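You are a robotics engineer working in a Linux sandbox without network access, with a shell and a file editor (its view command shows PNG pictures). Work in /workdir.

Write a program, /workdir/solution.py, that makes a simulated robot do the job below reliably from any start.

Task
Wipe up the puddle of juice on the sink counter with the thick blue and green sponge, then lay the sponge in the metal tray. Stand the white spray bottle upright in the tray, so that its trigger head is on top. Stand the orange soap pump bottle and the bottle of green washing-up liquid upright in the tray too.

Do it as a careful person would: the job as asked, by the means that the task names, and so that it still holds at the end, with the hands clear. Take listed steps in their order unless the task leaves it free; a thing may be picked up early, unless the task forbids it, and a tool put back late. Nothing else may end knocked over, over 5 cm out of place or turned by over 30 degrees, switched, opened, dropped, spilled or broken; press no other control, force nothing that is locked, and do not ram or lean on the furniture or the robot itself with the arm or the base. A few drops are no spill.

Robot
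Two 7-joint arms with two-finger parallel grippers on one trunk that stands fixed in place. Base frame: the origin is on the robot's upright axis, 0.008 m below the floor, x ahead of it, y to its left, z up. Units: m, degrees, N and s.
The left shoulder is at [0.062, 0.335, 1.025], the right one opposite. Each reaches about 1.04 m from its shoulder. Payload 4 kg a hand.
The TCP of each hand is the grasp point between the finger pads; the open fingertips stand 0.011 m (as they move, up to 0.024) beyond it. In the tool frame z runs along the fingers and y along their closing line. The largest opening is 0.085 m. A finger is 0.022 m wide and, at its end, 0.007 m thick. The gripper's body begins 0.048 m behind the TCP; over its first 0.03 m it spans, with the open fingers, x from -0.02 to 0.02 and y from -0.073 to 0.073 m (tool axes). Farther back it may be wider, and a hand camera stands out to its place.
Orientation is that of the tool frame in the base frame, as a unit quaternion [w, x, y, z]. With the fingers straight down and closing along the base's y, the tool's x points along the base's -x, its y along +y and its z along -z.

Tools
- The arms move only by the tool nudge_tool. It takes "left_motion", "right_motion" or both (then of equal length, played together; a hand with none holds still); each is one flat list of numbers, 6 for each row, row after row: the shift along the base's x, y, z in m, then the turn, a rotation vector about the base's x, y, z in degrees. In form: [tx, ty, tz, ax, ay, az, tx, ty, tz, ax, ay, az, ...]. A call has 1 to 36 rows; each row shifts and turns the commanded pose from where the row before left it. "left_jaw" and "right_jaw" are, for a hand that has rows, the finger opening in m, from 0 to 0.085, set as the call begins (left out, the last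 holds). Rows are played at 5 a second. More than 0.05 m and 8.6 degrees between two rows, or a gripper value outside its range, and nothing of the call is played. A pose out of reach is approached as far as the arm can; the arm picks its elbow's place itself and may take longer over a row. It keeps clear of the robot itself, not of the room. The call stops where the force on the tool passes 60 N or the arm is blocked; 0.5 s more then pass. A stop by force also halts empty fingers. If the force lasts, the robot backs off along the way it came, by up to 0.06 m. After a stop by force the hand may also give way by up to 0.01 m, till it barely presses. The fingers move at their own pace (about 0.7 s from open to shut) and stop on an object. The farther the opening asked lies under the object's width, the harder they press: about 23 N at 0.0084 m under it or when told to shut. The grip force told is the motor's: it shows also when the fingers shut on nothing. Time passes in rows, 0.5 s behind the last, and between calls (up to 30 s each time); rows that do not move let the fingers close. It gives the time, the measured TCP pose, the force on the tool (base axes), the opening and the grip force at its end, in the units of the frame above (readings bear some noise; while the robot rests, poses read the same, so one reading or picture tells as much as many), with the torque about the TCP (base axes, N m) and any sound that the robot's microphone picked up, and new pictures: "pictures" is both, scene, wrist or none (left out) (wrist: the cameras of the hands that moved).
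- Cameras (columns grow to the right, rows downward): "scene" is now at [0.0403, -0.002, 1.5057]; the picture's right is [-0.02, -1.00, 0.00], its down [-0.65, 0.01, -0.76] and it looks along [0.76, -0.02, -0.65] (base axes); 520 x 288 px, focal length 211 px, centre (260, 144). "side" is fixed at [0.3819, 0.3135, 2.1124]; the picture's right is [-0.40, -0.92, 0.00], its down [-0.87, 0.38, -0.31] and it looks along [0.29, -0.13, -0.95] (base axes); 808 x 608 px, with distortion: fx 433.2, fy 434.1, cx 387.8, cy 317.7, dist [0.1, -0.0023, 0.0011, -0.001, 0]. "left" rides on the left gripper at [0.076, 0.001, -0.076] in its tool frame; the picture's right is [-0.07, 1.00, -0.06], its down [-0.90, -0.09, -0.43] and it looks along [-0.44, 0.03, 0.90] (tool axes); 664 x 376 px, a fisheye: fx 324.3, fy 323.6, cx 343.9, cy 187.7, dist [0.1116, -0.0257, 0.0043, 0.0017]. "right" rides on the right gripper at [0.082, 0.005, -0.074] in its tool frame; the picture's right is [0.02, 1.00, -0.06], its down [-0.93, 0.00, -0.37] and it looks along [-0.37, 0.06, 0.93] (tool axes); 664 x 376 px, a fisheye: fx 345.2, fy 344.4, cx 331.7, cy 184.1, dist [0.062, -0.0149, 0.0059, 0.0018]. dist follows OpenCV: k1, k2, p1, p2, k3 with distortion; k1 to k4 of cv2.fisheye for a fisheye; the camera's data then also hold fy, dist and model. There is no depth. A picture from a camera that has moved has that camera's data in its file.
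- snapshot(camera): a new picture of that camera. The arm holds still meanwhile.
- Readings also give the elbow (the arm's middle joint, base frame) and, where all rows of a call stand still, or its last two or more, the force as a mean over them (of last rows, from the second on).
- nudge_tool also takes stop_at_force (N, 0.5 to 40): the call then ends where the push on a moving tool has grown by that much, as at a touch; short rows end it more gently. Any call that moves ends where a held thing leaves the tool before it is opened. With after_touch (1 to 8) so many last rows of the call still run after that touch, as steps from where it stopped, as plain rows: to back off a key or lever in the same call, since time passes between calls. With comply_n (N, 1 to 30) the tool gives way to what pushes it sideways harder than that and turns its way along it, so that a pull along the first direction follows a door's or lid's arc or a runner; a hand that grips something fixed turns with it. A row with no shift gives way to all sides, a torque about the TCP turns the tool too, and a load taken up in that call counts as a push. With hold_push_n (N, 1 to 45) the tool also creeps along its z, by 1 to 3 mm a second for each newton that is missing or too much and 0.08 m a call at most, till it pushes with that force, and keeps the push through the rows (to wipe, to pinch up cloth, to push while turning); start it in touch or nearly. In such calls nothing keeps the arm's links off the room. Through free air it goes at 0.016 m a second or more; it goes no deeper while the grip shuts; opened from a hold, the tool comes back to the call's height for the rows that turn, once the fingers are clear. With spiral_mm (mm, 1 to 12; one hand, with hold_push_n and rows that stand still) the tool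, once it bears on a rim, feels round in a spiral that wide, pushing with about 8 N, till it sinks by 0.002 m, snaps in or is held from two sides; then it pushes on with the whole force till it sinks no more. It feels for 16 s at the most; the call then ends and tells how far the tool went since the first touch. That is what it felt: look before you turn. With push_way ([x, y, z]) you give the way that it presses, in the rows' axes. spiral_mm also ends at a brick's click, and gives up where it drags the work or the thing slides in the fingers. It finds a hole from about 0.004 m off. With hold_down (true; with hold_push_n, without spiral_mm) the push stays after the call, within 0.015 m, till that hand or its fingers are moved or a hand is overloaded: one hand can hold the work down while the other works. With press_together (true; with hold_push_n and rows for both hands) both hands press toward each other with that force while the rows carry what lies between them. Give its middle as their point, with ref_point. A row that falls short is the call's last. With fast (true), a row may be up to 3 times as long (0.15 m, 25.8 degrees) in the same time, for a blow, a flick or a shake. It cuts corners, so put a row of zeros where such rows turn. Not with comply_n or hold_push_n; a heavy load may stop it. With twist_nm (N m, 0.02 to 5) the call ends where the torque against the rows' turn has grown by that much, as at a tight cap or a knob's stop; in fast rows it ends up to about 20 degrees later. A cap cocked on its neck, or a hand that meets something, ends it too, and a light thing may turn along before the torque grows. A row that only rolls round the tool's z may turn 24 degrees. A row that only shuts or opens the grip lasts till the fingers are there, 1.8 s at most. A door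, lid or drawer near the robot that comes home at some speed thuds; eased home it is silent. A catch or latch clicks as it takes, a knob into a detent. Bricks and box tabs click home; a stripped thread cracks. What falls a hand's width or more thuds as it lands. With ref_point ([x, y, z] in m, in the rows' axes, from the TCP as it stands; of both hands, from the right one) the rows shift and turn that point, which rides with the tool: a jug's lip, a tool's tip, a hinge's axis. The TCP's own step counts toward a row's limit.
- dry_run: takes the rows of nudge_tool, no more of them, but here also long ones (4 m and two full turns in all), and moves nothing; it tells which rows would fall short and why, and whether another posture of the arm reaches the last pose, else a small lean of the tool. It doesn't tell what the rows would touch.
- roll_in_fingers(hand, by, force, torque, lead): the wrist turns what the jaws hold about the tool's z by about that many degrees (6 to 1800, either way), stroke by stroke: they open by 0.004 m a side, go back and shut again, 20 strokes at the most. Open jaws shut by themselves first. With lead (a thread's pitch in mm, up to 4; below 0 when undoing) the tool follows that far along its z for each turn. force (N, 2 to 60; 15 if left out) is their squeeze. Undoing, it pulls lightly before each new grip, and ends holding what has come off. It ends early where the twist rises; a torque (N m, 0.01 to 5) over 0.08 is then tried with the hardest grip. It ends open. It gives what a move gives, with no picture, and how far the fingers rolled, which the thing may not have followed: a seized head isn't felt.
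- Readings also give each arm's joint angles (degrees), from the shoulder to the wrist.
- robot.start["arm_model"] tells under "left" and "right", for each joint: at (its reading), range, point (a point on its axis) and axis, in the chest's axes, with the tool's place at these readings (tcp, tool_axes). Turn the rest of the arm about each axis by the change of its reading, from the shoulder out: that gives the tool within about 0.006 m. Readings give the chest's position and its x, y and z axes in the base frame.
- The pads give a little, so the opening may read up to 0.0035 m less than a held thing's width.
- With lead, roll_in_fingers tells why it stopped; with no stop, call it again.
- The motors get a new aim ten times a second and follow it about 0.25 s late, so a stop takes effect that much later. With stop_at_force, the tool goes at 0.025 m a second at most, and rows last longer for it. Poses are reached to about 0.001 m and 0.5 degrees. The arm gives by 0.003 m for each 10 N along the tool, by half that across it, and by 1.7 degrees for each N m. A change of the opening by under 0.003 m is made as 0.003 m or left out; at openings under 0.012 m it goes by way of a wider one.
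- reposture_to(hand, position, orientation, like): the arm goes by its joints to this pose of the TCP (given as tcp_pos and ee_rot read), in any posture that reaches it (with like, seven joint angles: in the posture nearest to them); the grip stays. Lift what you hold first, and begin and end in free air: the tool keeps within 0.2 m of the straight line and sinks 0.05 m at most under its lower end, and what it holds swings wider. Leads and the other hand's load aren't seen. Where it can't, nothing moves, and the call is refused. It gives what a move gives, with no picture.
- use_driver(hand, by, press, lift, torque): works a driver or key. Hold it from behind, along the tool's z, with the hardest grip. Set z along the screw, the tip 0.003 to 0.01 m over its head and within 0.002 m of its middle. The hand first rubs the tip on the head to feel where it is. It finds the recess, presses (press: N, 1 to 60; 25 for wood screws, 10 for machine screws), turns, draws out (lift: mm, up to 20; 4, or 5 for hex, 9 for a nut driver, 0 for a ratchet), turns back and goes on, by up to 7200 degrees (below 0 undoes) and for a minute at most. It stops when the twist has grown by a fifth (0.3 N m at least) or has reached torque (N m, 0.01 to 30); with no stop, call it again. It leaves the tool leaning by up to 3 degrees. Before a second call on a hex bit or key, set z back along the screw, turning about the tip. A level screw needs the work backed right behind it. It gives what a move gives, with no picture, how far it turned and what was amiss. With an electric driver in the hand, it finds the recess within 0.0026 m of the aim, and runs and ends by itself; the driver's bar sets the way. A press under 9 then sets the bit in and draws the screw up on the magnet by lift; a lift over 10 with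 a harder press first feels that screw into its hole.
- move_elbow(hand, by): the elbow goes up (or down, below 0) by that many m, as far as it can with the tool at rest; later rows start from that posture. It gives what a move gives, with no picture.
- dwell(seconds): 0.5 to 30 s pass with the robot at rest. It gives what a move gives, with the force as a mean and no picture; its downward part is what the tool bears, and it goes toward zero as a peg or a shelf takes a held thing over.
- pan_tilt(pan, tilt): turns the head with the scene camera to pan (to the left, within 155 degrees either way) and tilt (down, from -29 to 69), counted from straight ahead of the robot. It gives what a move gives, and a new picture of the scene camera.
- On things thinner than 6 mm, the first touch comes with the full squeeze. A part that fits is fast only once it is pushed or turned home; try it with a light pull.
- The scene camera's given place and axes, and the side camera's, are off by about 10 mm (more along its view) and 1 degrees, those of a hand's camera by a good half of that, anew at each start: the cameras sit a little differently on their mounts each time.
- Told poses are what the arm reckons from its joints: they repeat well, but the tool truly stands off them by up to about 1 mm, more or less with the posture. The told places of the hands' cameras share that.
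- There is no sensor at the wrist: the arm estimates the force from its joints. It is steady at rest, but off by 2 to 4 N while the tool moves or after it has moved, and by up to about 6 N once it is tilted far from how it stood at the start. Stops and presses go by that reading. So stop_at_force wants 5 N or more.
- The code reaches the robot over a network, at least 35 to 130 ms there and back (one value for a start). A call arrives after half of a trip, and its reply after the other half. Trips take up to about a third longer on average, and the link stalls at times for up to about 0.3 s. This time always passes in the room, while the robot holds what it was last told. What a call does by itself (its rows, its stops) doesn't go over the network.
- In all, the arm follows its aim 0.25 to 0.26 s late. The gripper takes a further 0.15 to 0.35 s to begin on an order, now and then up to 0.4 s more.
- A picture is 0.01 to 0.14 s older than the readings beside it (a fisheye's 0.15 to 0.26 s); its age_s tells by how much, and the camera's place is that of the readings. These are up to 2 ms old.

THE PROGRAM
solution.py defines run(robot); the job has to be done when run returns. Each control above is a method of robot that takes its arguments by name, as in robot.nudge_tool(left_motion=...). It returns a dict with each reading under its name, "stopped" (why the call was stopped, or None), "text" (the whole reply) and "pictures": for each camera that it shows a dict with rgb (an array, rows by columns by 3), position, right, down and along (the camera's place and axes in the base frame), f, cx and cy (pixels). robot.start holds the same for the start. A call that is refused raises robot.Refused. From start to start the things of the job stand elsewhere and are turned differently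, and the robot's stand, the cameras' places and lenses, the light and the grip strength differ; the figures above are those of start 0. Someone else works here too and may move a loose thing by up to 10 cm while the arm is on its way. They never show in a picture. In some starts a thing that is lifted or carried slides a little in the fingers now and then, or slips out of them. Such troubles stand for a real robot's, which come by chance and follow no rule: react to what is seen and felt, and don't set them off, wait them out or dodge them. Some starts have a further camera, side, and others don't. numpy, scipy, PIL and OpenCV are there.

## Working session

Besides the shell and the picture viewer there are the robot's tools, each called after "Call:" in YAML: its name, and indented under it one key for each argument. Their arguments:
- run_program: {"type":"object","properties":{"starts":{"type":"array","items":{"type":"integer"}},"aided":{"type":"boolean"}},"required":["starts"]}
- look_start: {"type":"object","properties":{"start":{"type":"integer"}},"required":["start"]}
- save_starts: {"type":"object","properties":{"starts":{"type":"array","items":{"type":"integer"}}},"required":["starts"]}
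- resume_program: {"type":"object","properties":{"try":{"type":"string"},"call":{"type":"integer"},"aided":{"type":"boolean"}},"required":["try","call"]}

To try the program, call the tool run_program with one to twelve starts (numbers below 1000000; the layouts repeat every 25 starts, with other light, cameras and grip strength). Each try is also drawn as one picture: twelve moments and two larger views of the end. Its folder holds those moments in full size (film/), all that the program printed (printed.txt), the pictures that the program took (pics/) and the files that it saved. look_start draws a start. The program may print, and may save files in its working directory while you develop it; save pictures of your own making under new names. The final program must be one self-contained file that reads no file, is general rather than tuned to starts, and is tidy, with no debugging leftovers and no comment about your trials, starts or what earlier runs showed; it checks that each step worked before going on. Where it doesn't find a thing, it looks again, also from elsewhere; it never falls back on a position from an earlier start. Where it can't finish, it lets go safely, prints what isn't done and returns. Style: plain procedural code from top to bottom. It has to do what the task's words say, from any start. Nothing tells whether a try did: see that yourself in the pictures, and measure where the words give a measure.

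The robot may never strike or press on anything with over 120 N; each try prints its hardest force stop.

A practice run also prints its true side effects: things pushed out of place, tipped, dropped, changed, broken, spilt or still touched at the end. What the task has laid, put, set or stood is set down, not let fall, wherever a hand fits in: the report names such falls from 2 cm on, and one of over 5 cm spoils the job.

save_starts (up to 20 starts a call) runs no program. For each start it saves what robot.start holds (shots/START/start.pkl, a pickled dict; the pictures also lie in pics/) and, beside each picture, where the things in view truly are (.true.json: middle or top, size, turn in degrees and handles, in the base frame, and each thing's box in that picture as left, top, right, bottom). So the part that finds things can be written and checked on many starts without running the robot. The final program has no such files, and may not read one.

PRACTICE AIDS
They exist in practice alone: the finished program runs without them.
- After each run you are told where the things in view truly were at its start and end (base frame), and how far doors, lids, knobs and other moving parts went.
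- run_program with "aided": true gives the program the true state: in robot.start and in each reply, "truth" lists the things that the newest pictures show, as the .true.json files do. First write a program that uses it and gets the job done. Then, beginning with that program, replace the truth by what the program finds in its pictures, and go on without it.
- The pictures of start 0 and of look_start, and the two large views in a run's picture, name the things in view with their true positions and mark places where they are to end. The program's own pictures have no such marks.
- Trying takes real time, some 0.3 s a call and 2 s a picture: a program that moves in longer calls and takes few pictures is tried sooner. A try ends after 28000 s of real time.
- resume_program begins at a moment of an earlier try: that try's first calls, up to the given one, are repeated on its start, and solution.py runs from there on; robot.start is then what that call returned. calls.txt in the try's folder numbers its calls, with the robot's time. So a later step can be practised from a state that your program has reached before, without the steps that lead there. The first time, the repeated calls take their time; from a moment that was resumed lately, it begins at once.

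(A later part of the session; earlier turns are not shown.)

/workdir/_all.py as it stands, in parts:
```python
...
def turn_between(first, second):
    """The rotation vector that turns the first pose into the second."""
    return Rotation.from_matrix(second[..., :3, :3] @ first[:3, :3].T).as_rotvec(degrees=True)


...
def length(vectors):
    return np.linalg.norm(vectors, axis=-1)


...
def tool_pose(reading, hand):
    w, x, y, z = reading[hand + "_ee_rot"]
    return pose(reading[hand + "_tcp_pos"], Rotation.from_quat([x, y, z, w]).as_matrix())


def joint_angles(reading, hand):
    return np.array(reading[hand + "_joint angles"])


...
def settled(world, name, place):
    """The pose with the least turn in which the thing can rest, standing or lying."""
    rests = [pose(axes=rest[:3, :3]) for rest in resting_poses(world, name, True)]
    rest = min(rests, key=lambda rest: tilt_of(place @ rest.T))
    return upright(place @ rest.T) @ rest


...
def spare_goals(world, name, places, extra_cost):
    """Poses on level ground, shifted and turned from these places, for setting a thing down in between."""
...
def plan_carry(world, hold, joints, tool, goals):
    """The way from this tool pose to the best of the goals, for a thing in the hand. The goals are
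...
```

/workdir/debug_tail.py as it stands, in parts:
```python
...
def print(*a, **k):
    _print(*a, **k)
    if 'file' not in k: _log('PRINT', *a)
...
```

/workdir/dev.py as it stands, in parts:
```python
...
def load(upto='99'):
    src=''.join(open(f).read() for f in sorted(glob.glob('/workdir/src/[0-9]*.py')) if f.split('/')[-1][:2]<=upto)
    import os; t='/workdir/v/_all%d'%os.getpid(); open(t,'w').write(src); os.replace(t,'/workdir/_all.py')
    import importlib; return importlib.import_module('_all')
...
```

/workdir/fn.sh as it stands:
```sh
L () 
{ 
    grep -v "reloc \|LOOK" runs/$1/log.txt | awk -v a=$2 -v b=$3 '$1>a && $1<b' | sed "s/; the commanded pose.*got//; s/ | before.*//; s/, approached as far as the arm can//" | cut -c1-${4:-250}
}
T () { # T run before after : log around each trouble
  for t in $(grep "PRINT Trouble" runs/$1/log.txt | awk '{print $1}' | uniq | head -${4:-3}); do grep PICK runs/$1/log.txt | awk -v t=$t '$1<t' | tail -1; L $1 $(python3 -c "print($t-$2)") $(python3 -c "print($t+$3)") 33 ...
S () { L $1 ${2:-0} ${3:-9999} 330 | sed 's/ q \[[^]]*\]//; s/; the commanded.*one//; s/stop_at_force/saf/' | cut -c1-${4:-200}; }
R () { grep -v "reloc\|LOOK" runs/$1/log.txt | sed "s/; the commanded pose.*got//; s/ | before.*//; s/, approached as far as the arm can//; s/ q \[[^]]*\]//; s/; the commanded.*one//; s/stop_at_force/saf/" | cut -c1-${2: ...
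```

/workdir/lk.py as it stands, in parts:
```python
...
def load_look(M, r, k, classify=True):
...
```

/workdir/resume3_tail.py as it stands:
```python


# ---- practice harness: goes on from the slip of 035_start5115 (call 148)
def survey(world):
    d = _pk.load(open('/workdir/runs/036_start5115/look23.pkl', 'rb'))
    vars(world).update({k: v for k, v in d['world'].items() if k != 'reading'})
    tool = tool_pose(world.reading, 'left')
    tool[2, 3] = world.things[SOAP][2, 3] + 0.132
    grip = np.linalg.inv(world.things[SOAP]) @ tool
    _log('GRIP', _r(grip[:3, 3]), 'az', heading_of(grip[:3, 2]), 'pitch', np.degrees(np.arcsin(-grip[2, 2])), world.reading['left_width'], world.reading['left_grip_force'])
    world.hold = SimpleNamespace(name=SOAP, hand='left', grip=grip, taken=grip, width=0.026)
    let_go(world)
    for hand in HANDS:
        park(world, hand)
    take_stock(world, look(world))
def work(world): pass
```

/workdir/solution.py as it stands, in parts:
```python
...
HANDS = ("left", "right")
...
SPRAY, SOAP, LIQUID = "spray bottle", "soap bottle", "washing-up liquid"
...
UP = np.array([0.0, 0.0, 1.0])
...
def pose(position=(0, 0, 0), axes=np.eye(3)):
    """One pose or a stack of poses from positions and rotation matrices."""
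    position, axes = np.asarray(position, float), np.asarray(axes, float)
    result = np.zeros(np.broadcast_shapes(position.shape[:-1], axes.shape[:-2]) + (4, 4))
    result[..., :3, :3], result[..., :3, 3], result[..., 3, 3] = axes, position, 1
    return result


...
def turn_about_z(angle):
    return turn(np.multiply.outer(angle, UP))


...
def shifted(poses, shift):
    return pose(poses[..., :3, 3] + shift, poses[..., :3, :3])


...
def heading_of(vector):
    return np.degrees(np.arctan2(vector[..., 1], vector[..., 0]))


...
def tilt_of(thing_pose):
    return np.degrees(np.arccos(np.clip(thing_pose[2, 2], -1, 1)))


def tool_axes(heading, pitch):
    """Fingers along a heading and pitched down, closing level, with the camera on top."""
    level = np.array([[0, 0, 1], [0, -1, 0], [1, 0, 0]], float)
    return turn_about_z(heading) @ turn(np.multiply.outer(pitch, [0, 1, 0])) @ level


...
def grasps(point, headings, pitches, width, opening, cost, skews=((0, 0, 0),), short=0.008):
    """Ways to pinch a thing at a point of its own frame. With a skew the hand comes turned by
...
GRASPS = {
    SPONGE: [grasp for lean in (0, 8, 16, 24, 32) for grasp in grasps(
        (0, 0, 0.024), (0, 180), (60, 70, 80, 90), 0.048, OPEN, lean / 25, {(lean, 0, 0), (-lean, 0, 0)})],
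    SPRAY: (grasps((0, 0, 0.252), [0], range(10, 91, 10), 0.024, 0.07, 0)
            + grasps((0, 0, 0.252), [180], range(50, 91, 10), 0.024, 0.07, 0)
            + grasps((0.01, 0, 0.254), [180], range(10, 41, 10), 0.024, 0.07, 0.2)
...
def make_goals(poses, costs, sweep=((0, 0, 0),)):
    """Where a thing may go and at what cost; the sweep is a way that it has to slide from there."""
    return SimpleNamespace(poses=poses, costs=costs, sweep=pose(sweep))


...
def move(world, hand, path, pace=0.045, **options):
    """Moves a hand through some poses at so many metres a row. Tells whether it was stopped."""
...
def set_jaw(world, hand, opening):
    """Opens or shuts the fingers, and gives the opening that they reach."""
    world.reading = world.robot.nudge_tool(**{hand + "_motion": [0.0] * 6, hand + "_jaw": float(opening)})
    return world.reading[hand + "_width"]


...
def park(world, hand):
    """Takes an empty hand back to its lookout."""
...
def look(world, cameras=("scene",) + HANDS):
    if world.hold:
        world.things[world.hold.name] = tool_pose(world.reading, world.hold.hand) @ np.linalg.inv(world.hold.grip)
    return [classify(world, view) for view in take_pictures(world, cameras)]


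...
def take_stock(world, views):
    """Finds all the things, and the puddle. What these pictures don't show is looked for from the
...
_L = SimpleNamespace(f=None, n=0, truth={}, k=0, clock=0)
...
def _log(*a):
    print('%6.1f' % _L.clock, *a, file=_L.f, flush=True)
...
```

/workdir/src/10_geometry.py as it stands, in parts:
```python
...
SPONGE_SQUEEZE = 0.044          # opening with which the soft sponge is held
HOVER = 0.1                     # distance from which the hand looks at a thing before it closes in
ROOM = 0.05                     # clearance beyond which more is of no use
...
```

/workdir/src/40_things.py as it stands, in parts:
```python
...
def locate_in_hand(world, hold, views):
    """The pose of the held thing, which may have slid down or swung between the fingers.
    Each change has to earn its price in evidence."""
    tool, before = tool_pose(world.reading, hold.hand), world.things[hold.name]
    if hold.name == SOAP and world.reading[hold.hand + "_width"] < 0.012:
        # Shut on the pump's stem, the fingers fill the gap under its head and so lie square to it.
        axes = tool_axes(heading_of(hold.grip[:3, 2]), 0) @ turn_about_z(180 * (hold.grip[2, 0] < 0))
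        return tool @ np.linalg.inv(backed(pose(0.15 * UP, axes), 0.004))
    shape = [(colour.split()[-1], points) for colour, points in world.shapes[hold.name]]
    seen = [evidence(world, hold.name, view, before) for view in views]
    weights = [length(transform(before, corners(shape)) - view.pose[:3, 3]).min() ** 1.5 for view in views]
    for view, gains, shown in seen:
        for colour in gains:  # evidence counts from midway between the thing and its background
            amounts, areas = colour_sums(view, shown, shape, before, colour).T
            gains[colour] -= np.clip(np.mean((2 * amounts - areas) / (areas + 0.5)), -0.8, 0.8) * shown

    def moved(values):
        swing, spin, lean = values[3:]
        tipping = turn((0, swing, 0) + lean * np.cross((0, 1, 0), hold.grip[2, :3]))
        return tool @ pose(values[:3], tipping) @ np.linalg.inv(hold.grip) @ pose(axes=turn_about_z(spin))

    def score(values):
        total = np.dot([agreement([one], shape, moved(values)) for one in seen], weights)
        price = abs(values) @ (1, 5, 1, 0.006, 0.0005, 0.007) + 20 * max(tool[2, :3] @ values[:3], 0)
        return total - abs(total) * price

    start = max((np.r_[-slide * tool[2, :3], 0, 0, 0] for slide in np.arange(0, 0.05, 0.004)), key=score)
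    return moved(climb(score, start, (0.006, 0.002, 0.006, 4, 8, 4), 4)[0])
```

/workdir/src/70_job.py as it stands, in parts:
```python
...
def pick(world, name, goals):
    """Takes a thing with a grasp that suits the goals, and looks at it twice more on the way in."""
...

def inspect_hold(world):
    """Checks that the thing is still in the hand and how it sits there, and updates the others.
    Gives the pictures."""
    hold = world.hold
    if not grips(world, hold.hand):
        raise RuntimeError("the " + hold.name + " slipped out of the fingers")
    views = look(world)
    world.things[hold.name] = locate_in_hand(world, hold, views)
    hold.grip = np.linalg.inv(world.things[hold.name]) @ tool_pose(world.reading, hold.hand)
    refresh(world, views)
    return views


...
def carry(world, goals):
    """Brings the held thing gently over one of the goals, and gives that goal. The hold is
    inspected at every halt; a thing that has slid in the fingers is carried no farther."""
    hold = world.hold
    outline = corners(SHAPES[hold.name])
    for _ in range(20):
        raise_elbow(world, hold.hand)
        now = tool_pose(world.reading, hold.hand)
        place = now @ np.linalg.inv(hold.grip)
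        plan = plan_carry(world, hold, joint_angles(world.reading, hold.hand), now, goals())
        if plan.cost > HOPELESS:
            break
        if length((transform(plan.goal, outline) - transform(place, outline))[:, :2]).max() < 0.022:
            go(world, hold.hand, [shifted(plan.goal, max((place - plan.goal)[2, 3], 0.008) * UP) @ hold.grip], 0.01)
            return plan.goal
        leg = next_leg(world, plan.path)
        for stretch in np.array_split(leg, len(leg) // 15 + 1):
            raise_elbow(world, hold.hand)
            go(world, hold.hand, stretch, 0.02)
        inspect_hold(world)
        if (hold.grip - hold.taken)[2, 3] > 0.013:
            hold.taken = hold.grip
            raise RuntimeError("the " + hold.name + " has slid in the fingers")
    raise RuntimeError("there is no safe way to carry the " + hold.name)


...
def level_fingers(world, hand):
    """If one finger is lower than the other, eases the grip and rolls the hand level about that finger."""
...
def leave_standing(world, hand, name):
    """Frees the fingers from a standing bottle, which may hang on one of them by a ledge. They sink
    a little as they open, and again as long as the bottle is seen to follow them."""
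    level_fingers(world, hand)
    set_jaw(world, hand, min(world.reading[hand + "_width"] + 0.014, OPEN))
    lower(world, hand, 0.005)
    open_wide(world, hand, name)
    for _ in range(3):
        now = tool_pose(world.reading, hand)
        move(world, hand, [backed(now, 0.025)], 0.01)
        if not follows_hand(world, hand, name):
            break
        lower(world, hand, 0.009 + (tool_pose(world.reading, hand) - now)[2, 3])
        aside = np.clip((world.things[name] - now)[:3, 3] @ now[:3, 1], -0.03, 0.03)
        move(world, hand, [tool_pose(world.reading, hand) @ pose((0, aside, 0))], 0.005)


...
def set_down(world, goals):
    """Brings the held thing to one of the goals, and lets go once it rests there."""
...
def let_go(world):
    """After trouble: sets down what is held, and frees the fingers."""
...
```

```bash
cd /workdir && . fn.sh; R 039_start5115 170 | awk '/STAGED/{f=1} /FREED/{f=0} f' | grep -v snap; cat > t61.py <<'E'
import numpy as np,dev,lk
M=dev.load()
w,vs,t=lk.load_look(M,'39:5115',1);h=w.hold
w.things[h.name]=M.locate_in_hand(w,h,vs);h.grip=np.linalg.inv(w.things[h.name])@M.tool_pose(w.reading,h.hand)
place=M.settled(w,h.name,w.things[h.name])
goals=M.spare_goals(w,h.name,[place],lambda poses:80*M.length((poses-place)[:,:2,3])+0.08*M.length(M.turn_between(place,poses)))
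print(np.sort(goals.costs)[:5])
for k in (1,2):
    w,vs,t=lk.load_look(M,'39:5115',k);h=w.hold;print('taken',h.taken[2,3])
    w.things[h.name]=M.locate_in_hand(w,h,vs);h.grip=np.linalg.inv(w.things[h.name])@M.tool_pose(w.reading,h.hand)
    p=M.plan_carry(w,h,M.joint_angles(w.reading,h.hand),M.tool_pose(w.reading,h.hand),goals);print(k,p.cost)
E
python3 t61.py
```

```text
 321.9 STAGED 150 12
 321.9   INHAND soap b at [0.911, 0.075, 1.019] yaw -90 tilt 7 ERR [-3, 0, 2] dyaw -4 truetilt 8 slid 14
 327.9 #116 move_ l 0 {'by': 0.3} [0.9211, 0.0705, 1.094] F [1.5, -0.6, -5.9] w 0.0256 31.9  [('left hand out of reach', 'row 1')] 
 329.3 #117 nudge l 4  [0.9052, 0.0797, 1.095] F [2.5, -1.2, -5.6] w 0.0256 31.6    T:soap [0.907, 0.079, 1.017] y-85.0 t1
 332.0 #118 nudge l 15 {'saf': 6} [0.9052, 0.0808, 1.063] F [1.4, 0.0, -2.4] w 0.0256 31.9 row 11 (left hand): FORCE   T:soap [0.907, 0.08, 0.985] y-85.0 t1
 332.0   INHAND soap b at [0.906, 0.083, 0.986] yaw -94 tilt 2 ERR [-1, 3, 1] dyaw -9 truetilt 1 slid 14
 333.6 #122 nudge l 1 {'left_jaw': 0.032600000000000004} [0.9051, 0.08, 1.0628] F [1.2, 0.3, -2.4] w 0.0323 0.1   
 334.9 #123 nudge l 4  [0.9053, 0.0805, 1.062] F [1.5, -0.3, -4.3] w 0.0323 0.1   
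 336.1 #124 nudge l 1 {'left_jaw': 0.0463} [0.9054, 0.0805, 1.0617] F [1.2, -0.4, -3.9] w 0.0464 0.0    T:soap [0.903, 0.084, 0.985] y-89.0 t2
 337.2 #125 nudge l 3 {'saf': 8} [0.9054, 0.0807, 1.0569] F [1.5, -0.5, -1.9] w 0.0464 0.1    T:soap [0.901, 0.084, 0.985] y-89.0 t0
 338.6 #126 nudge l 1 {'left_jaw': 0.085} [0.9054, 0.0807, 1.057] F [1.4, -0.5, -1.9] w 0.0851 0.0   
 339.9 #127 nudge l 4  [0.8802, 0.0803, 1.06] F [2.8, 0.7, -2.1] w 0.0851 0.0   
 339.9   find  soap b at [0.902, 0.084, 0.983] yaw -85 tilt 0 ERR [1, 0, -2] dyaw 4 truetilt 0 q 0.57
 341.9 #131 nudge l 5  [0.8204, 0.0801, 1.0661] F [1.3, 0.5, -2.7] w 0.0851 0.1   
 421.3 STAGED 180 12
 421.3   INHAND soap b at [0.935, 0.078, 1.017] yaw -37 tilt 0 ERR [-1, 2, 2] dyaw 12 truetilt 0 slid 15
 423.2 #199 move_ l 0 {'by': 0.3} [0.9313, 0.0742, 1.095] F [1.5, 0.1, -5.7] w 0.0256 31.2  [('left hand out of reach', 'row 1')] 
 424.1 #200 nudge l 2  [0.9304, 0.0747, 1.0943] F [1.3, -0.1, -5.4] w 0.0256 31.9   
 426.9 #201 nudge l 15 {'saf': 6} [0.9307, 0.0749, 1.0646] F [3.2, -0.6, -3.3] w 0.0256 31.9 row 11 (left hand): FORCE   T:soap [0.936, 0.076, 0.985] y-49.0 t0
 426.9   INHAND soap b at [0.936, 0.078, 0.987] yaw -37 tilt 1 ERR [0, 2, 2] dyaw 12 truetilt 0 slid 15
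 428.4 #205 nudge l 1 {'left_jaw': 0.0396} [0.9307, 0.0749, 1.0647] F [2.7, -0.7, -2.7] w 0.0397 0.1   
 429.6 #206 nudge l 3 {'saf': 8} [0.9307, 0.0751, 1.0594] F [2.3, -1.0, -2.6] w 0.0397 0.0   
 431.1 #207 nudge l 1 {'left_jaw': 0.085} [0.9307, 0.0751, 1.0595] F [2.3, -0.9, -2.6] w 0.0851 0.1   
 432.5 #208 nudge l 4  [0.9068, 0.068, 1.065] F [1.8, -1.1, -1.4] w 0.0851 0.0   
 432.5   find  soap b at [0.937, 0.077, 0.983] yaw -36 tilt 0 ERR [0, 1, -2] dyaw 13 truetilt 0 q 0.55
 434.3 #212 nudge l 4  [0.8501, 0.052, 1.0772] F [1.9, -1.1, -1.7] w 0.0851 0.0   
 553.5 STAGED -135 12
 553.5   INHAND soap b at [0.926, 0.079, 1.016] yaw -6 tilt 4 ERR [1, 5, -1] dyaw 13 truetilt 7 slid 16
 558.6 #323 move_ l 0 {'by': 0.3} [0.9285, 0.0797, 1.0949] F [-0.3, 0.2, -5.0] w 0.0256 31.7  [('left hand out of reach', 'row 1')] 
 559.8 #324 nudge l 3  [0.9177, 0.0781, 1.0945] F [0.3, -0.2, -4.3] w 0.0256 31.7    T:soap [0.919, 0.073, 1.016] y-19.0 t4
 562.7 #325 nudge l 15 {'saf': 6} [0.9179, 0.0782, 1.0639] F [1.3, 0.1, -3.0] w 0.0256 31.6 row 12 (left hand): FORCE   T:soap [0.92, 0.073, 0.986] y-19.0 t4
 562.7   INHAND soap b at [0.921, 0.079, 0.985] yaw -6 tilt 0 ERR [1, 6, -1] dyaw 13 truetilt 4 slid 16
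 564.4 #329 nudge l 1 {'left_jaw': 0.0396} [0.9181, 0.0779, 1.063] F [1.6, 0.4, -4.7] w 0.0397 0.1    T:soap [0.919, 0.07, 0.985] y-22.0 t2
 565.7 #330 nudge l 3 {'saf': 8} [0.9181, 0.0777, 1.0592] F [0.8, -0.1, -2.0] w 0.0397 0.1   
 567.1 #331 nudge l 1 {'left_jaw': 0.085} [0.9182, 0.0781, 1.059] F [1.2, 0.1, -2.8] w 0.0851 0.1   
 568.4 #332 nudge l 4  [0.893, 0.079, 1.0626] F [1.3, 0.6, -2.9] w 0.0851 0.0   
 568.4   find  soap b at [0.917, 0.068, 0.983] yaw -18 tilt 0 ERR [1, 0, -2] dyaw 4 truetilt 0 q 0.60
 570.2 #336 nudge l 4  [0.8337, 0.0823, 1.0703] F [1.3, 0.9, -3.0] w 0.0851 0.0   
[0.         1.24444444 1.24444444 1.24451018 1.31506453]
taken 0.132
1 0.10682595493094553
taken 0.132
2 0.0888462021440487
```

```bash
cd /workdir && python3 - <<'E'
p='src/70_job.py';s=open(p).read()
a='''            hold.taken = hold.grip
            raise RuntimeError("the " + hold.name + " has slid in the fingers")'''
assert s.count(a)==1
s=s.replace(a,'''            raise RuntimeError("the " + hold.name + " has slid in the fingers")''')
a='''            inspect_hold(world)
            place = settled('''
assert s.count(a)==1
s=s.replace(a,'''            inspect_hold(world)
            world.hold.taken = world.hold.grip
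            place = settled(''')
open(p,'w').write(s)
E
cat > stem_tail.py <<'E'


def work(world):
    """Practice harness: stages stem holds and lets go of them."""
    for rel in (-150, -120, 180, 150, 120, 80, 40, -90):
        try:
            goal = pose((0.70, 0.36, world.height), turn_about_z(rel + 127))
            goals = make_goals(goal[None], np.zeros(1))
            pick(world, SOAP, goals); set_down(world, lambda: goals)
            for h in HANDS: park(world, h)
            take_stock(world, look(world))
            keep, GRASPS[SOAP] = GRASPS[SOAP], grasps((0, 0, 0.13), [-127 - rel], [12], 0.026, 0.075, 0)
            try: pick(world, SOAP, make_goals(world.things[SOAP][None], np.zeros(1)))
            finally: GRASPS[SOAP] = keep
            hand = world.hold.hand
            first = tool_pose(world.reading, hand)
            foot = _L.truth[SOAP]['centre'][2] - 0.069
            for z in (0.150, 0.1485, 0.1515, 0.147, 0.153):
                set_jaw(world, hand, 0.03)
                move(world, hand, [pose((*first[:2, 3], foot + z), tool_axes(heading_of(first[:3, 2]), 0))], 0.01)
                if set_jaw(world, hand, 0) < 0.012: break
            move(world, hand, [shifted(tool_pose(world.reading, hand), 0.02 * UP), shifted(first, 0.046 * UP)], 0.01)
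            _log('STAGED', rel, world.reading[hand + '_width'])
            let_go(world)
            _log('FREED')
        except RuntimeError as e:
            _log('HARNESS', e); let_go(world)
        for h in HANDS: park(world, h)
        take_stock(world, look(world))
        _log('RESULT', rel, _L.truth[SOAP]['centre'], _L.truth[SOAP]['tilt'])
        if SOAP not in world.things or tilt_of(world.things[SOAP]) > 20: break
E
bash build.sh && cat resume3_tail.py stem_tail.py >> solution.py
```

```text
1671 solution.py
```

Call:
resume_program:
  try: "035_start5115"
  call: 148
  aided: true

```text
start 5115: the program ran to its end; ended at 1377 s after 719 calls; force stops 0; side effects: baking tray was pushed out of place; picture: runs/040_start5115/film.png
truly, at the start (base frame, m): sponge middle [0.733, 0.344, 0.932]; baking tray middle [0.724, -0.095, 0.928], turned 99.0 degrees; spray bottle middle [0.62, -0.502, 1.051], turned 162.0 degrees; hand soap bottle middle [0.936, 0.129, 0.985], turned -3.0 degrees; washing-up liquid bottle middle [0.833, 0.24, 1.017], turned -1.0 degrees
truly, at the end (base frame, m): sponge middle [0.674, -0.171, 0.936]; baking tray middle [0.672, -0.15, 0.928], turned 118.0 degrees; spray bottle middle [0.778, -0.232, 1.055], turned -171.0 degrees; hand soap bottle middle [0.7, 0.357, 0.985], turned -158.0 degrees; washing-up liquid bottle middle [0.833, 0.24, 1.017], turned -1.0 degrees
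truly, parts that move: hand soap pump slides from 0 (shut) to 12 (open) mm: -0 at the start, -0 to -0 on the way, -0 at the end; spray bottle trigger turns from 0 (shut) to 20 (open) degrees: -0 at the start, -0 to -0 on the way, -0 at the end; swivel spout turns from -74 (shut) to 0 (open) degrees: 0 at the start, 0 to 0 on the way, 0 at the end
Not done: the sponge isn't in the tray as asked; the soap bottle isn't in the tray as asked; the washing-up liquid isn't in the tray as asked.
```

```bash
cd /workdir && . fn.sh; R 040_start5115 170 | grep -v snap | head -16; R 040_start5115 | grep "STAGED\|RESULT\|HARNESS\|FREED"
```

```text
   0.0 GRIP [-0.006, -0.004, 0.132] az 21.768149844639176 pitch 11.911198075146196 0.0072 31.7
   0.0   INHAND soap b at [0.921, 0.12, 1.013] yaw 0 tilt 12 ERR [3, 2, 0] dyaw 5 truetilt 14 slid 18
 202.4 #4 nudge l 3  [0.9326, 0.1258, 1.112] F [1.7, -1.0, -5.3] w 0.0072 31.8    T:soap [0.918, 0.118, 1.033] y-5.0 t14
 202.4   INHAND soap b at [0.921, 0.12, 1.032] yaw 0 tilt 12 ERR [3, 2, -1] dyaw 5 truetilt 14 slid 0
 204.4 #8 nudge l 6  [0.904, 0.1128, 1.1104] F [1.2, -0.4, -4.5] w 0.0072 31.8    T:soap [0.904, 0.112, 1.03] y-5.0 t3
 204.4   INHAND soap b at [0.908, 0.114, 1.029] yaw 1 tilt 0 ERR [4, 2, 0] dyaw 6 truetilt 3 slid 0
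 205.7 #12 nudge l 2  [0.904, 0.1128, 1.1103] F [1.1, -0.4, -4.5] w 0.0072 31.2   
 209.2 #13 nudge l 18 {'saf': 6} [0.9041, 0.1125, 1.0663] F [1.6, 0.1, -1.7] w 0.0072 31.5 row 15 (left hand): FORCE   T:soap [0.905, 0.112, 0.986] y-4.0 t2
 209.2   INHAND soap b at [0.908, 0.114, 0.985] yaw 1 tilt 0 ERR [3, 2, -1] dyaw 5 truetilt 2 slid 0
 210.8 #17 nudge l 1 {'left_jaw': 0.0212} [0.9038, 0.1128, 1.0648] F [1.4, 0.8, -3.2] w 0.0208 0.1    T:soap [0.904, 0.107, 0.985] y-5.0 t1
 211.9 #18 nudge l 3 {'saf': 8} [0.9035, 0.1126, 1.0647] F [0.5, 0.7, 1.2] w 0.0208 0.0   
 212.9 #19 nudge l 2  [0.9039, 0.113, 1.0648] F [1.6, 0.4, -3.5] w 0.0208 0.0   
 214.4 #20 nudge l 1 {'left_jaw': 0.085} [0.9041, 0.1132, 1.0654] F [1.7, 1.2, -3.0] w 0.0851 0.1    T:soap [0.904, 0.075, 0.986] y-12.0 t3
 215.8 #21 nudge l 4  [0.8811, 0.1029, 1.0652] F [2.5, 1.3, -4.5] w 0.0851 0.1    T:soap [0.882, 0.062, 0.985] y-9.0 t1
 217.4 #25 nudge l 4 {'saf': 8} [0.8808, 0.1025, 1.0638] F [2.3, -0.4, 3.4] w 0.0851 1.0   
 219.1 #26 nudge l 2  [0.8808, 0.1029, 1.0643] F [2.8, -0.7, 0.0] w 0.0851 0.3   
 429.0 STAGED -150 0.0077
 447.1 FREED
 505.9 RESULT -150 [0.678, 0.365, 0.985] 0
 600.6 HARNESS there is no safe way to take the soap bottle
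 649.2 RESULT -120 [0.705, 0.36, 0.985] 0
 767.2 STAGED 180 0.0077
 784.2 FREED
 843.5 RESULT 180 [0.689, 0.364, 0.985] 0
 929.3 HARNESS there is no safe way to take the soap bottle
 978.0 RESULT 150 [0.699, 0.355, 0.985] 0
1059.0 HARNESS there is no safe way to take the soap bottle
1107.3 RESULT 120 [0.7, 0.355, 0.985] 0
1195.3 HARNESS there is no safe way to take the soap bottle
1243.4 RESULT 80 [0.702, 0.356, 0.985] 0
1262.9 HARNESS there is no safe way to carry the soap bottle
1327.5 RESULT 40 [0.7, 0.357, 0.985] 0
1327.5 HARNESS there is no safe way to take the soap bottle
1376.7 RESULT -90 [0.7, 0.357, 0.985] 0
```

```bash
cd /workdir; . fn.sh; R 040_start5115 260 | awk '$1>214 && $1<262' | cut -c1-230; echo; R 040_start5115 300 | grep "T:tray" | cut -c1-260
```

```text
 214.4 #20 nudge l 1 {'left_jaw': 0.085} [0.9041, 0.1132, 1.0654] F [1.7, 1.2, -3.0] w 0.0851 0.1    T:soap [0.904, 0.075, 0.986] y-12.0 t3
 215.8 #21 nudge l 4  [0.8811, 0.1029, 1.0652] F [2.5, 1.3, -4.5] w 0.0851 0.1    T:soap [0.882, 0.062, 0.985] y-9.0 t1
 217.4 #25 nudge l 4 {'saf': 8} [0.8808, 0.1025, 1.0638] F [2.3, -0.4, 3.4] w 0.0851 1.0   
 219.1 #26 nudge l 2  [0.8808, 0.1029, 1.0643] F [2.8, -0.7, 0.0] w 0.0851 0.3   
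 221.0 #27 nudge l 7  [0.8926, 0.0783, 1.0647] F [1.0, 1.4, -1.0] w 0.0848 0.0    T:soap [0.886, 0.05, 0.987] y-8.0 t10
 222.4 #28 nudge l 4  [0.8703, 0.0681, 1.0644] F [2.9, 0.9, 1.0] w 0.0848 0.1    T:soap [0.865, 0.04, 0.987] y-8.0 t9
 224.0 #32 nudge l 4 {'saf': 8} [0.8703, 0.0678, 1.0639] F [1.9, 0.4, 7.5] w 0.0848 0.0   
 224.9 #33 nudge l 2  [0.87, 0.0672, 1.064] F [3.1, 0.3, 1.1] w 0.0848 0.0   
 227.1 #34 nudge l 8  [0.8813, 0.0391, 1.0613] F [2.3, 1.8, -2.3] w 0.0848 0.0    T:soap [0.87, 0.021, 0.988] y-10.0 t18
 228.4 #35 nudge l 4  [0.8588, 0.0298, 1.0612] F [4.1, 1.3, -4.7] w 0.0848 0.0    T:spon [0.629, -0.033, 0.936] yNone tNone T:tray [0.712, -0.106, 0.928] y103.0 t0 T:spra [0.793, -0.211, 1.055] y174.0 t0 T:soap [0.849, 0.012, 0.98
 230.0 #39 nudge l 4 {'saf': 8} [0.8585, 0.0292, 1.0605] F [3.0, 0.9, 3.1] w 0.0851 0.1   
 230.9 #40 nudge l 2  [0.8592, 0.0287, 1.0608] F [3.6, 0.5, -3.4] w 0.0848 0.1   
 233.1 #41 nudge l 8  [0.8705, 0.0014, 1.0609] F [1.9, 0.6, -3.4] w 0.0851 0.0    T:soap [0.858, -0.015, 0.988] y-11.0 t19
 234.4 #42 nudge l 4  [0.816, -0.0215, 1.0602] F [3.1, 1.1, -3.8] w 0.0848 0.0    T:spon [0.588, -0.089, 0.936] yNone tNone T:tray [0.684, -0.142, 0.928] y115.0 t0 T:spra [0.785, -0.229, 1.055] y-174.0 t0 T:soap [0.806, -0.037, 0.
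 238.6 #43 nudge l 15  [0.4081, -0.0217, 1.4279] F [0.8, -0.3, -0.8] w 0.0851 0.1  [('heard', 'thud')]  T:spon [0.674, -0.171, 0.936] yNone tNone T:tray [0.672, -0.15, 0.928] y118.0 t0 T:spra [0.778, -0.232, 1.055] y-171.0 t0 T:so
 242.1 #44 repos l 0  [0.4042, 0.4378, 1.4446] F [1.9, -0.2, -1.9] w 0.0851 0.1   
 242.1   find  soap b at [0.808, -0.199, 0.987] yaw -60 tilt 0 ERR [156, -164, 41] dyaw -65 truetilt 84 q 0.00
 242.1   find {'upset': True} soap b at [0.654, -0.03, 0.94] yaw 3 tilt 90 ERR [2, 5, -6] dyaw -2 truetilt 84 q 0.72
 242.1   find  spray  at [0.781, -0.228, 1.053] yaw 15 tilt 0 ERR [3, 4, -2] dyaw 6 truetilt 0 q 0.54
 242.1   find {'upset': True} spray  at [0.781, -0.228, 1.053] yaw 15 tilt 0 ERR [3, 4, -2] dyaw 6 truetilt 0 q 0.54
 242.1   find  sponge at [0.659, -0.05, 0.934] yaw -70 tilt 0 ERR [-15, 121, -2] q 0.01
 242.1   find {'upset': True} sponge at [0.838, 0.241, 0.93] yaw -24 tilt 0 ERR [164, 412, -6] q 0.00
 242.1   find  tray at [0.67, -0.15, 0.926] yaw -62 tilt 0 ERR [-2, 0, -2] dyaw 0 truetilt 0 q 0.69
 242.1   find  sponge at [0.839, 0.237, 0.93] yaw -20 tilt 0 ERR [165, 408, -6] q 0.00
 242.1   find {'upset': True} sponge at [0.839, 0.237, 0.93] yaw -20 tilt 0 ERR [165, 408, -6] q 0.00
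 250.9 #48 repos l 0  [0.521, 0.1373, 1.4437] F [1.5, -0.8, -0.5] w 0.0851 0.0   
 254.8 #49 repos r 0  [0.5559, -0.2666, 1.4442] F [-1.8, -0.8, 1.2] w 0.0851 0.2   
 258.9 #52 repos l 0  [0.404, 0.4377, 1.4442] F [2.2, -0.6, -2.6] w 0.0851 0.0   

 228.4 #35 nudge l 4  [0.8588, 0.0298, 1.0612] F [4.1, 1.3, -4.7] w 0.0848 0.0    T:spon [0.629, -0.033, 0.936] yNone tNone T:tray [0.712, -0.106, 0.928] y103.0 t0 T:spra [0.793, -0.211, 1.055] y174.0 t0 T:soap [0.849, 0.012, 0.988] y-11.0 t17
 234.4 #42 nudge l 4  [0.816, -0.0215, 1.0602] F [3.1, 1.1, -3.8] w 0.0848 0.0    T:spon [0.588, -0.089, 0.936] yNone tNone T:tray [0.684, -0.142, 0.928] y115.0 t0 T:spra [0.785, -0.229, 1.055] y-174.0 t0 T:soap [0.806, -0.037, 0.988] y-13.0 t19
 238.6 #43 nudge l 15  [0.4081, -0.0217, 1.4279] F [0.8, -0.3, -0.8] w 0.0851 0.1  [('heard', 'thud')]  T:spon [0.674, -0.171, 0.936] yNone tNone T:tray [0.672, -0.15, 0.928] y118.0 t0 T:spra [0.778, -0.232, 1.055] y-171.0 t0 T:soap [0.65, -0.035, 0.947] y4.0 
```

```bash
cd /workdir && . fn.sh; R 040_start5115 170 | awk '/STAGED/{f=1} /FREED/{f=0} f' | grep -v snap
```

```text
 429.0 STAGED -150 0.0077
 429.0   INHAND soap b at [0.682, 0.36, 1.01] yaw -33 tilt 12 ERR [0, 0, 0] dyaw 23 truetilt 14 slid 18
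 433.6 #157 move_ l 0 {'by': 0.3} [0.6951, 0.3582, 1.0905] F [0.5, -0.6, -4.6] w 0.0077 31.5  [('left hand out of reach', 'row 1')] 
 435.4 #158 nudge l 6  [0.6798, 0.3633, 1.093] F [1.3, 0.9, -6.2] w 0.0077 32.3    T:soap [0.683, 0.363, 1.011] y-55.0 t3
 437.9 #159 nudge l 14 {'saf': 6} [0.6793, 0.3636, 1.0675] F [0.3, 0.5, -1.3] w 0.0077 31.6 row 10 (left hand): FORCE   T:soap [0.683, 0.363, 0.986] y-55.0 t2
 437.9   INHAND soap b at [0.684, 0.363, 0.987] yaw -32 tilt 0 ERR [1, 0, 1] dyaw 23 truetilt 2 slid 0
 439.8 #163 nudge l 1 {'left_jaw': 0.0217} [0.6791, 0.3636, 1.067] F [0.9, 0.2, -4.4] w 0.0221 0.2    T:soap [0.68, 0.364, 0.985] y-56.0 t0
 440.9 #164 nudge l 3 {'saf': 8} [0.6796, 0.3629, 1.065] F [-0.6, 0.8, 3.1] w 0.0221 0.2   
 441.9 #165 nudge l 2  [0.6797, 0.3629, 1.065] F [0.6, 0.6, -0.3] w 0.0221 0.1   
 443.6 #166 nudge l 1 {'left_jaw': 0.085} [0.6798, 0.3635, 1.0646] F [0.3, -0.4, -2.5] w 0.0851 0.1    T:soap [0.677, 0.361, 0.986] y-51.0 t4
 445.0 #167 nudge l 4  [0.6549, 0.3675, 1.0646] F [1.9, 0.2, -3.4] w 0.0851 0.1    T:soap [0.678, 0.366, 0.985] y-51.0 t1
 445.0   find  soap b at [0.679, 0.362, 0.983] yaw -48 tilt 0 ERR [1, -3, -2] dyaw 3 truetilt 1 q 0.61
 447.1 #171 nudge l 5  [0.5959, 0.3775, 1.0635] F [1.0, 1.0, -2.5] w 0.0851 0.1   
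 767.2 STAGED 180 0.0077
 767.2   INHAND soap b at [0.687, 0.361, 1.013] yaw -62 tilt 12 ERR [-1, 0, 1] dyaw -1 truetilt 12 slid 18
 771.0 #364 move_ l 0 {'by': 0.3} [0.6991, 0.3592, 1.0933] F [1.3, 0.3, -6.9] w 0.0077 32.1  [('left hand out of reach', 'row 1')] 
 772.8 #365 nudge l 6  [0.6843, 0.3638, 1.0952] F [0.7, -0.2, -6.8] w 0.0077 32.0    T:soap [0.689, 0.363, 1.013] y-61.0 t0
 775.3 #366 nudge l 14 {'saf': 6} [0.6838, 0.3644, 1.0671] F [0.4, 1.6, -2.2] w 0.0077 31.7 row 10 (left hand): FORCE   T:soap [0.689, 0.364, 0.985] y-61.0 t0
 775.3   INHAND soap b at [0.688, 0.364, 0.986] yaw -61 tilt 0 ERR [-1, 0, 1] dyaw -0 truetilt 0 slid -0
 777.1 #370 nudge l 1 {'left_jaw': 0.0217} [0.684, 0.3647, 1.0659] F [1.5, 1.6, -3.3] w 0.0221 0.0   
 778.3 #371 nudge l 3 {'saf': 8} [0.6839, 0.3645, 1.0651] F [0.5, 2.0, 2.4] w 0.0221 0.0   
 779.2 #372 nudge l 2  [0.684, 0.3645, 1.0651] F [1.7, 1.6, -3.0] w 0.0221 0.0   
 780.7 #373 nudge l 1 {'left_jaw': 0.085} [0.6839, 0.3644, 1.065] F [1.5, 1.5, -3.3] w 0.0851 0.1   
 782.1 #374 nudge l 4  [0.6595, 0.3677, 1.0658] F [2.9, 1.4, -4.3] w 0.0851 0.0   
 782.1   find  soap b at [0.692, 0.363, 0.983] yaw -59 tilt 0 ERR [3, -1, -2] dyaw 2 truetilt 0 q 0.60
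 784.2 #378 nudge l 5  [0.6002, 0.3766, 1.0657] F [1.5, 0.1, -2.7] w 0.0851 0.1   
```

```bash
cd /workdir && python3 - <<'E'
p='src/70_job.py';s=open(p).read()
a='''    a little as they open, and again as long as the bottle is seen to follow them."""
    level_fingers(world, hand)
'''
assert s.count(a)==1
s=s.replace(a,'''    a little as they open, and again as long as the bottle is seen to follow them. From the pump's
    stem they open under a light push, so that both slide off the collar together."""
    if world.reading[hand + "_width"] < STEM_GRIP:
        for option in ({"hold_down": True}, {hand + "_jaw": 0.032}):
            move(world, hand, [], hold_push_n=6, push_way=[0, 0, -1], **option)
    level_fingers(world, hand)
''')
open(p,'w').write(s)
p='src/40_things.py';s=open(p).read()
s=s.replace('"_width"] < 0.012:','"_width"] < STEM_GRIP:');open(p,'w').write(s)
p='src/10_geometry.py';s=open(p).read()
s=s.replace('HOVER = 0.1 ','STEM_GRIP = 0.012               # opening under which the soap bottle is held by its pump\'s stem\nHOVER = 0.1 ');open(p,'w').write(s)
E
bash build.sh && sed '/take_stock/d' resume3_tail.py >> solution.py
```

```text
1676 solution.py
```

Call:
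resume_program:
  try: "035_start5115"
  call: 148
  aided: true

```text
start 5115: the program ran to its end; ended at 243 s after 46 calls; force stops 0; side effects: hand soap tipped; baking tray was pushed out of place; hand soap is still touched; hand soap pump is still touched; picture: runs/041_start5115/film.png
truly, at the start (base frame, m): sponge middle [0.733, 0.344, 0.932]; baking tray middle [0.724, -0.095, 0.928], turned 99.0 degrees; spray bottle middle [0.62, -0.502, 1.051], turned 162.0 degrees; hand soap bottle middle [0.936, 0.129, 0.985], turned -3.0 degrees; washing-up liquid bottle middle [0.833, 0.24, 1.017], turned -1.0 degrees
truly, at the end (base frame, m): sponge middle [0.577, -0.11, 0.936]; baking tray middle [0.675, -0.156, 0.928], turned 119.0 degrees; spray bottle middle [0.783, -0.235, 1.055], turned -170.0 degrees; hand soap bottle middle [0.333, 0.419, 1.388], turned -73.0 degrees; washing-up liquid bottle middle [0.833, 0.24, 1.017], turned -1.0 degrees; hand soap pump middle [0.384, 0.404, 1.468], slid to -0.0 (shut 0.0, open 0.012)
truly, parts that move: hand soap pump slides from 0 (shut) to 12 (open) mm: -0 at the start, -0 to 0.4 on the way, -0 at the end; spray bottle trigger turns from 0 (shut) to 20 (open) degrees: -0 at the start, -0 to -0 on the way, -0 at the end
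Not done: the soap bottle isn't in the tray as asked; the washing-up liquid isn't in the tray as asked.
```

```bash
cd /workdir && . fn.sh; R 041_start5115 230 | grep -v snap | sed -n '8,30p' | sed "s/, 'push_way[^]]*]//" | cut -c1-200
```

```text
 209.6 #13 nudge l 18 {'saf': 6} [0.9038, 0.1131, 1.0663] F [1.6, 0.0, -1.6] w 0.0072 31.3 row 15 (left hand): FORCE   T:soap [0.904, 0.113, 0.986] y-3.0 t3
 209.6   INHAND soap b at [0.908, 0.115, 0.985] yaw 1 tilt 0 ERR [4, 2, -1] dyaw 4 truetilt 3 slid 0
 210.7 #17 nudge l 1 {'hold_push_n': 6, 'hold_down': True} [0.9035, 0.113, 1.0659] F [1.4, 0.0, 0.1] w 0.0072 31.3  [('left_still pressing with', 6)] 
 211.8 #18 nudge l 1 {'hold_push_n': 6, 'left_jaw': 0.032} [0.9033, 0.1143, 1.0647] F [1.8, 0.7, -0.1] w 0.0317 0.1    T:soap [0.903, 0.106, 0.985] y-6.0 t2
 212.9 #19 nudge l 1 {'left_jaw': 0.0457} [0.9033, 0.1141, 1.065] F [2.3, 1.2, 0.0] w 0.0456 0.0    T:soap [0.904, 0.101, 0.986] y-10.0 t4
 214.1 #20 nudge l 3 {'saf': 8} [0.9034, 0.1138, 1.0648] F [1.6, 1.0, 4.7] w 0.0456 0.0   
 215.0 #21 nudge l 2  [0.9036, 0.1137, 1.0648] F [2.5, 0.7, 0.7] w 0.0456 0.1   
 216.4 #22 nudge l 1 {'left_jaw': 0.085} [0.904, 0.1146, 1.0653] F [2.8, 1.7, -0.1] w 0.0848 0.0    T:soap [0.903, 0.083, 0.987] y-15.0 t7
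 217.7 #23 nudge l 4  [0.8814, 0.1048, 1.0647] F [3.8, 0.6, -0.4] w 0.0851 0.1    T:soap [0.881, 0.073, 0.987] y-15.0 t6
 219.4 #27 nudge l 4 {'saf': 8} [0.8813, 0.1053, 1.0643] F [2.3, 0.8, 6.4] w 0.0851 0.1   
 220.3 #28 nudge l 2  [0.881, 0.1047, 1.0647] F [3.1, 0.0, -0.4] w 0.0848 0.0   
 222.3 #29 nudge l 7  [0.8921, 0.0768, 1.062] F [2.3, 1.0, -0.6] w 0.0851 0.1    T:soap [0.885, 0.058, 0.988] y-15.0 t16
 223.6 #30 nudge l 4  [0.8692, 0.0668, 1.0619] F [3.6, 0.8, -1.8] w 0.0851 0.1    T:soap [0.863, 0.049, 0.988] y-15.0 t16
 225.2 #34 nudge l 4 {'saf': 8} [0.8692, 0.0661, 1.0611] F [3.4, -0.9, 5.8] w 0.0851 0.1   
 226.2 #35 nudge l 2  [0.8691, 0.067, 1.0617] F [4.5, -0.6, -0.8] w 0.0851 0.1   
 228.3 #36 nudge l 8  [0.8805, 0.0385, 1.0612] F [0.5, 1.0, -4.6] w 0.0851 0.1    T:soap [0.869, 0.023, 0.988] y-15.0 t19
 229.7 #37 nudge l 4  [0.8583, 0.0293, 1.0605] F [4.3, 1.3, -3.8] w 0.0851 0.1    T:spon [0.632, -0.029, 0.936] yNone tNone T:tray [0.714, -0.103, 0.928] y102.0 t0 T:spra [0.794, -0.21, 1.055] y174.0 
 231.3 #41 nudge l 4 {'saf': 8} [0.8582, 0.0282, 1.0598] F [3.9, -0.2, 3.6] w 0.0851 0.1   
 232.3 #42 nudge l 2  [0.8583, 0.0283, 1.0601] F [3.9, 0.3, -2.3] w 0.0851 0.0   
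 234.2 #43 nudge l 7  [0.8691, 0.0016, 1.0597] F [0.6, -0.5, -2.4] w 0.0851 0.0    T:soap [0.858, -0.011, 0.988] y-18.0 t21
 235.8 #44 nudge l 5  [0.8144, -0.022, 1.0591] F [2.9, 1.5, -5.2] w 0.0851 0.0    T:spon [0.592, -0.082, 0.936] yNone tNone T:tray [0.686, -0.139, 0.928] y114.0 t0 T:spra [0.786, -0.228, 1.055] y-175.
 239.8 #45 nudge l 15  [0.4091, -0.0224, 1.428] F [0.4, 0.8, -4.6] w 0.0851 0.1    T:spon [0.577, -0.11, 0.936] yNone tNone T:tray [0.675, -0.156, 0.928] y119.0 t0 T:spra [0.783, -0.235, 1.055] y-170.
 243.3 #46 repos l 0  [0.4038, 0.437, 1.4454] F [1.2, -0.3, -5.5] w 0.0851 0.2    T:soap [0.333, 0.419, 1.388] y-73.0 t37
```

```bash
cd /workdir && python3 - <<'E'
p='src/70_job.py';s=open(p).read()
a=s[s.index(' From the pump\'s\n    stem they open'):s.index('    level_fingers(world, hand)\n    set_jaw')]
open(p,'w').write(s.replace(a,'"""\n'))
E
sed -n '160,167p' runs/041_start5115/calls.txt
cat > rel_tail.py <<'E'


def survey(world):
    d = _pk.load(open('/workdir/runs/041_start5115/look04.pkl', 'rb'))
    vars(world).update({k: v for k, v in d['world'].items() if k != 'reading'})
def work(world):
    hand = 'left'; home = tool_pose(world.reading, hand)
    def off(tag):
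        c = (np.array(_L.truth[SOAP]['centre']) - home[:3, 3]) @ home[:3, :3]
        _log('OFF', tag, 'y %.0f z %.0f' % (1000 * c[1], 1000 * c[2]), 'tilt', _L.truth[SOAP]['tilt'], 'yaw', _L.truth[SOAP]['yaw'], 'Fz', world.reading['left_force'][2], 'h', world.reading['left_tcp_pos'][2])
        return abs(c[1])
    for pitch, yaw in TRIALS:
        set_jaw(world, hand, 0.014); off('eased')
        aim = pose(home[:3, 3], tool_axes(heading_of(home[:3, 2]), pitch))
        move(world, hand, [aim], 0.005); off('pitched %d' % pitch)
        if yaw: move(world, hand, [pose(home[:3, 3], tool_axes(heading_of(home[:3, 2]) + yaw, pitch))], 0.01); off('yawed')
        set_jaw(world, hand, 0.032); off('0.032')
        set_jaw(world, hand, 0.05)
        if off('0.05') < 0.008: break
        set_jaw(world, hand, 0); move(world, hand, [home], 0.005); off('again')
E
bash build.sh && (echo "TRIALS = ((-4, 0), (-8, 0), (-6, -40), (-6, 30))"; cat rel_tail.py) >> solution.py
```

```text
160 206.0 s nudge_tool
161 209.6 s nudge_tool
162 209.6 s snapshot
163 209.7 s snapshot
164 209.7 s snapshot
165 210.7 s nudge_tool
166 211.8 s nudge_tool
167 212.9 s nudge_tool
1672 solution.py
```

Call:
resume_program:
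  try: "041_start5115"
  call: 164
  aided: true

```text
start 5115: the program ran to its end; ended at 242 s after 17 calls; force stops 0; side effects: the hand isn't clear of dish soap; picture: runs/042_start5115/film.png
truly, at the start (base frame, m): sponge middle [0.733, 0.344, 0.932]; baking tray middle [0.724, -0.095, 0.928], turned 99.0 degrees; spray bottle middle [0.62, -0.502, 1.051], turned 162.0 degrees; hand soap bottle middle [0.936, 0.129, 0.985], turned -3.0 degrees; washing-up liquid bottle middle [0.833, 0.24, 1.017], turned -1.0 degrees
truly, at the end (base frame, m): sponge middle [0.645, -0.016, 0.936]; baking tray middle [0.724, -0.095, 0.928], turned 99.0 degrees; spray bottle middle [0.798, -0.206, 1.055], turned 170.0 degrees; hand soap bottle middle [0.896, 0.112, 0.985], turned -38.0 degrees; washing-up liquid bottle middle [0.833, 0.24, 1.017], turned -1.0 degrees; hand soap pump middle [0.891, 0.111, 1.081], slid to -0.0 (shut 0.0, open 0.012); washing-up liquid cap middle [0.833, 0.24, 1.11], turned -1.0 degrees; scouring pad middle [0.947, 0.328, 0.92], turned -177.0 degrees; dish cloth middle [0.948, 0.412, 0.921], its own corners [[1.041, 0.462, 0.919], [0.852, 0.453, 0.919], [0.852, 0.448, 0.925], [1.039, 0.46, 0.925]], 58% lying open; spray bottle trigger middle [0.834, -0.212, 1.145], turned to -0.0 degrees (shut 0.0, open 20.0)
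truly, parts that move: hand soap pump slides from 0 (shut) to 12 (open) mm: -0 at the start, -0 to -0 on the way, -0 at the end; spray bottle trigger turns from 0 (shut) to 20 (open) degrees: -0 at the start, -0 to -0 on the way, -0 at the end
Not done: the soap bottle isn't in the tray as asked; the washing-up liquid isn't in the tray as asked.
```

```bash
cd /workdir && grep "OFF\|Error" runs/042_start5115/log.txt
```

```text
 210.8 OFF eased y 2 z -3 tilt 0 yaw -4.0 Fz -3.6 h 1.0645
 212.2 OFF pitched -4 y 4 z -2 tilt 1 yaw -3.0 Fz -6.1 h 1.0668
 213.3 OFF 0.032 y 15 z -2 tilt 3 yaw -5.0 Fz -6.3 h 1.0669
 214.5 OFF 0.05 y 22 z -4 tilt 1 yaw -7.0 Fz -6.2 h 1.0664
 217.4 OFF again y 1 z -7 tilt 3 yaw -4.0 Fz -3.1 h 1.0668
 218.5 OFF eased y 6 z -6 tilt 3 yaw -7.0 Fz -5.8 h 1.0671
 221.0 OFF pitched -8 y 4 z 1 tilt 3 yaw -7.0 Fz -1.8 h 1.0667
 222.2 OFF 0.032 y 7 z 0 tilt 4 yaw -5.0 Fz -0.7 h 1.0662
 223.5 OFF 0.05 y 11 z -0 tilt 7 yaw -4.0 Fz -0.2 h 1.0662
 226.6 OFF again y -1 z -1 tilt 1 yaw -4.0 Fz -1.8 h 1.0653
 227.7 OFF eased y -0 z -3 tilt 0 yaw -3.0 Fz -1.9 h 1.0647
 230.0 OFF pitched -6 y 1 z 1 tilt 2 yaw -4.0 Fz -5.4 h 1.0666
 238.8 OFF yawed y 3 z 2 tilt 3 yaw -43.0 Fz -5.6 h 1.0669
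 240.7 OFF 0.032 y -1 z -8 tilt 0 yaw -38.0 Fz -2.6 h 1.0662
 242.0 OFF 0.05 y -1 z -8 tilt 0 yaw -38.0 Fz -2.6 h 1.0661
```

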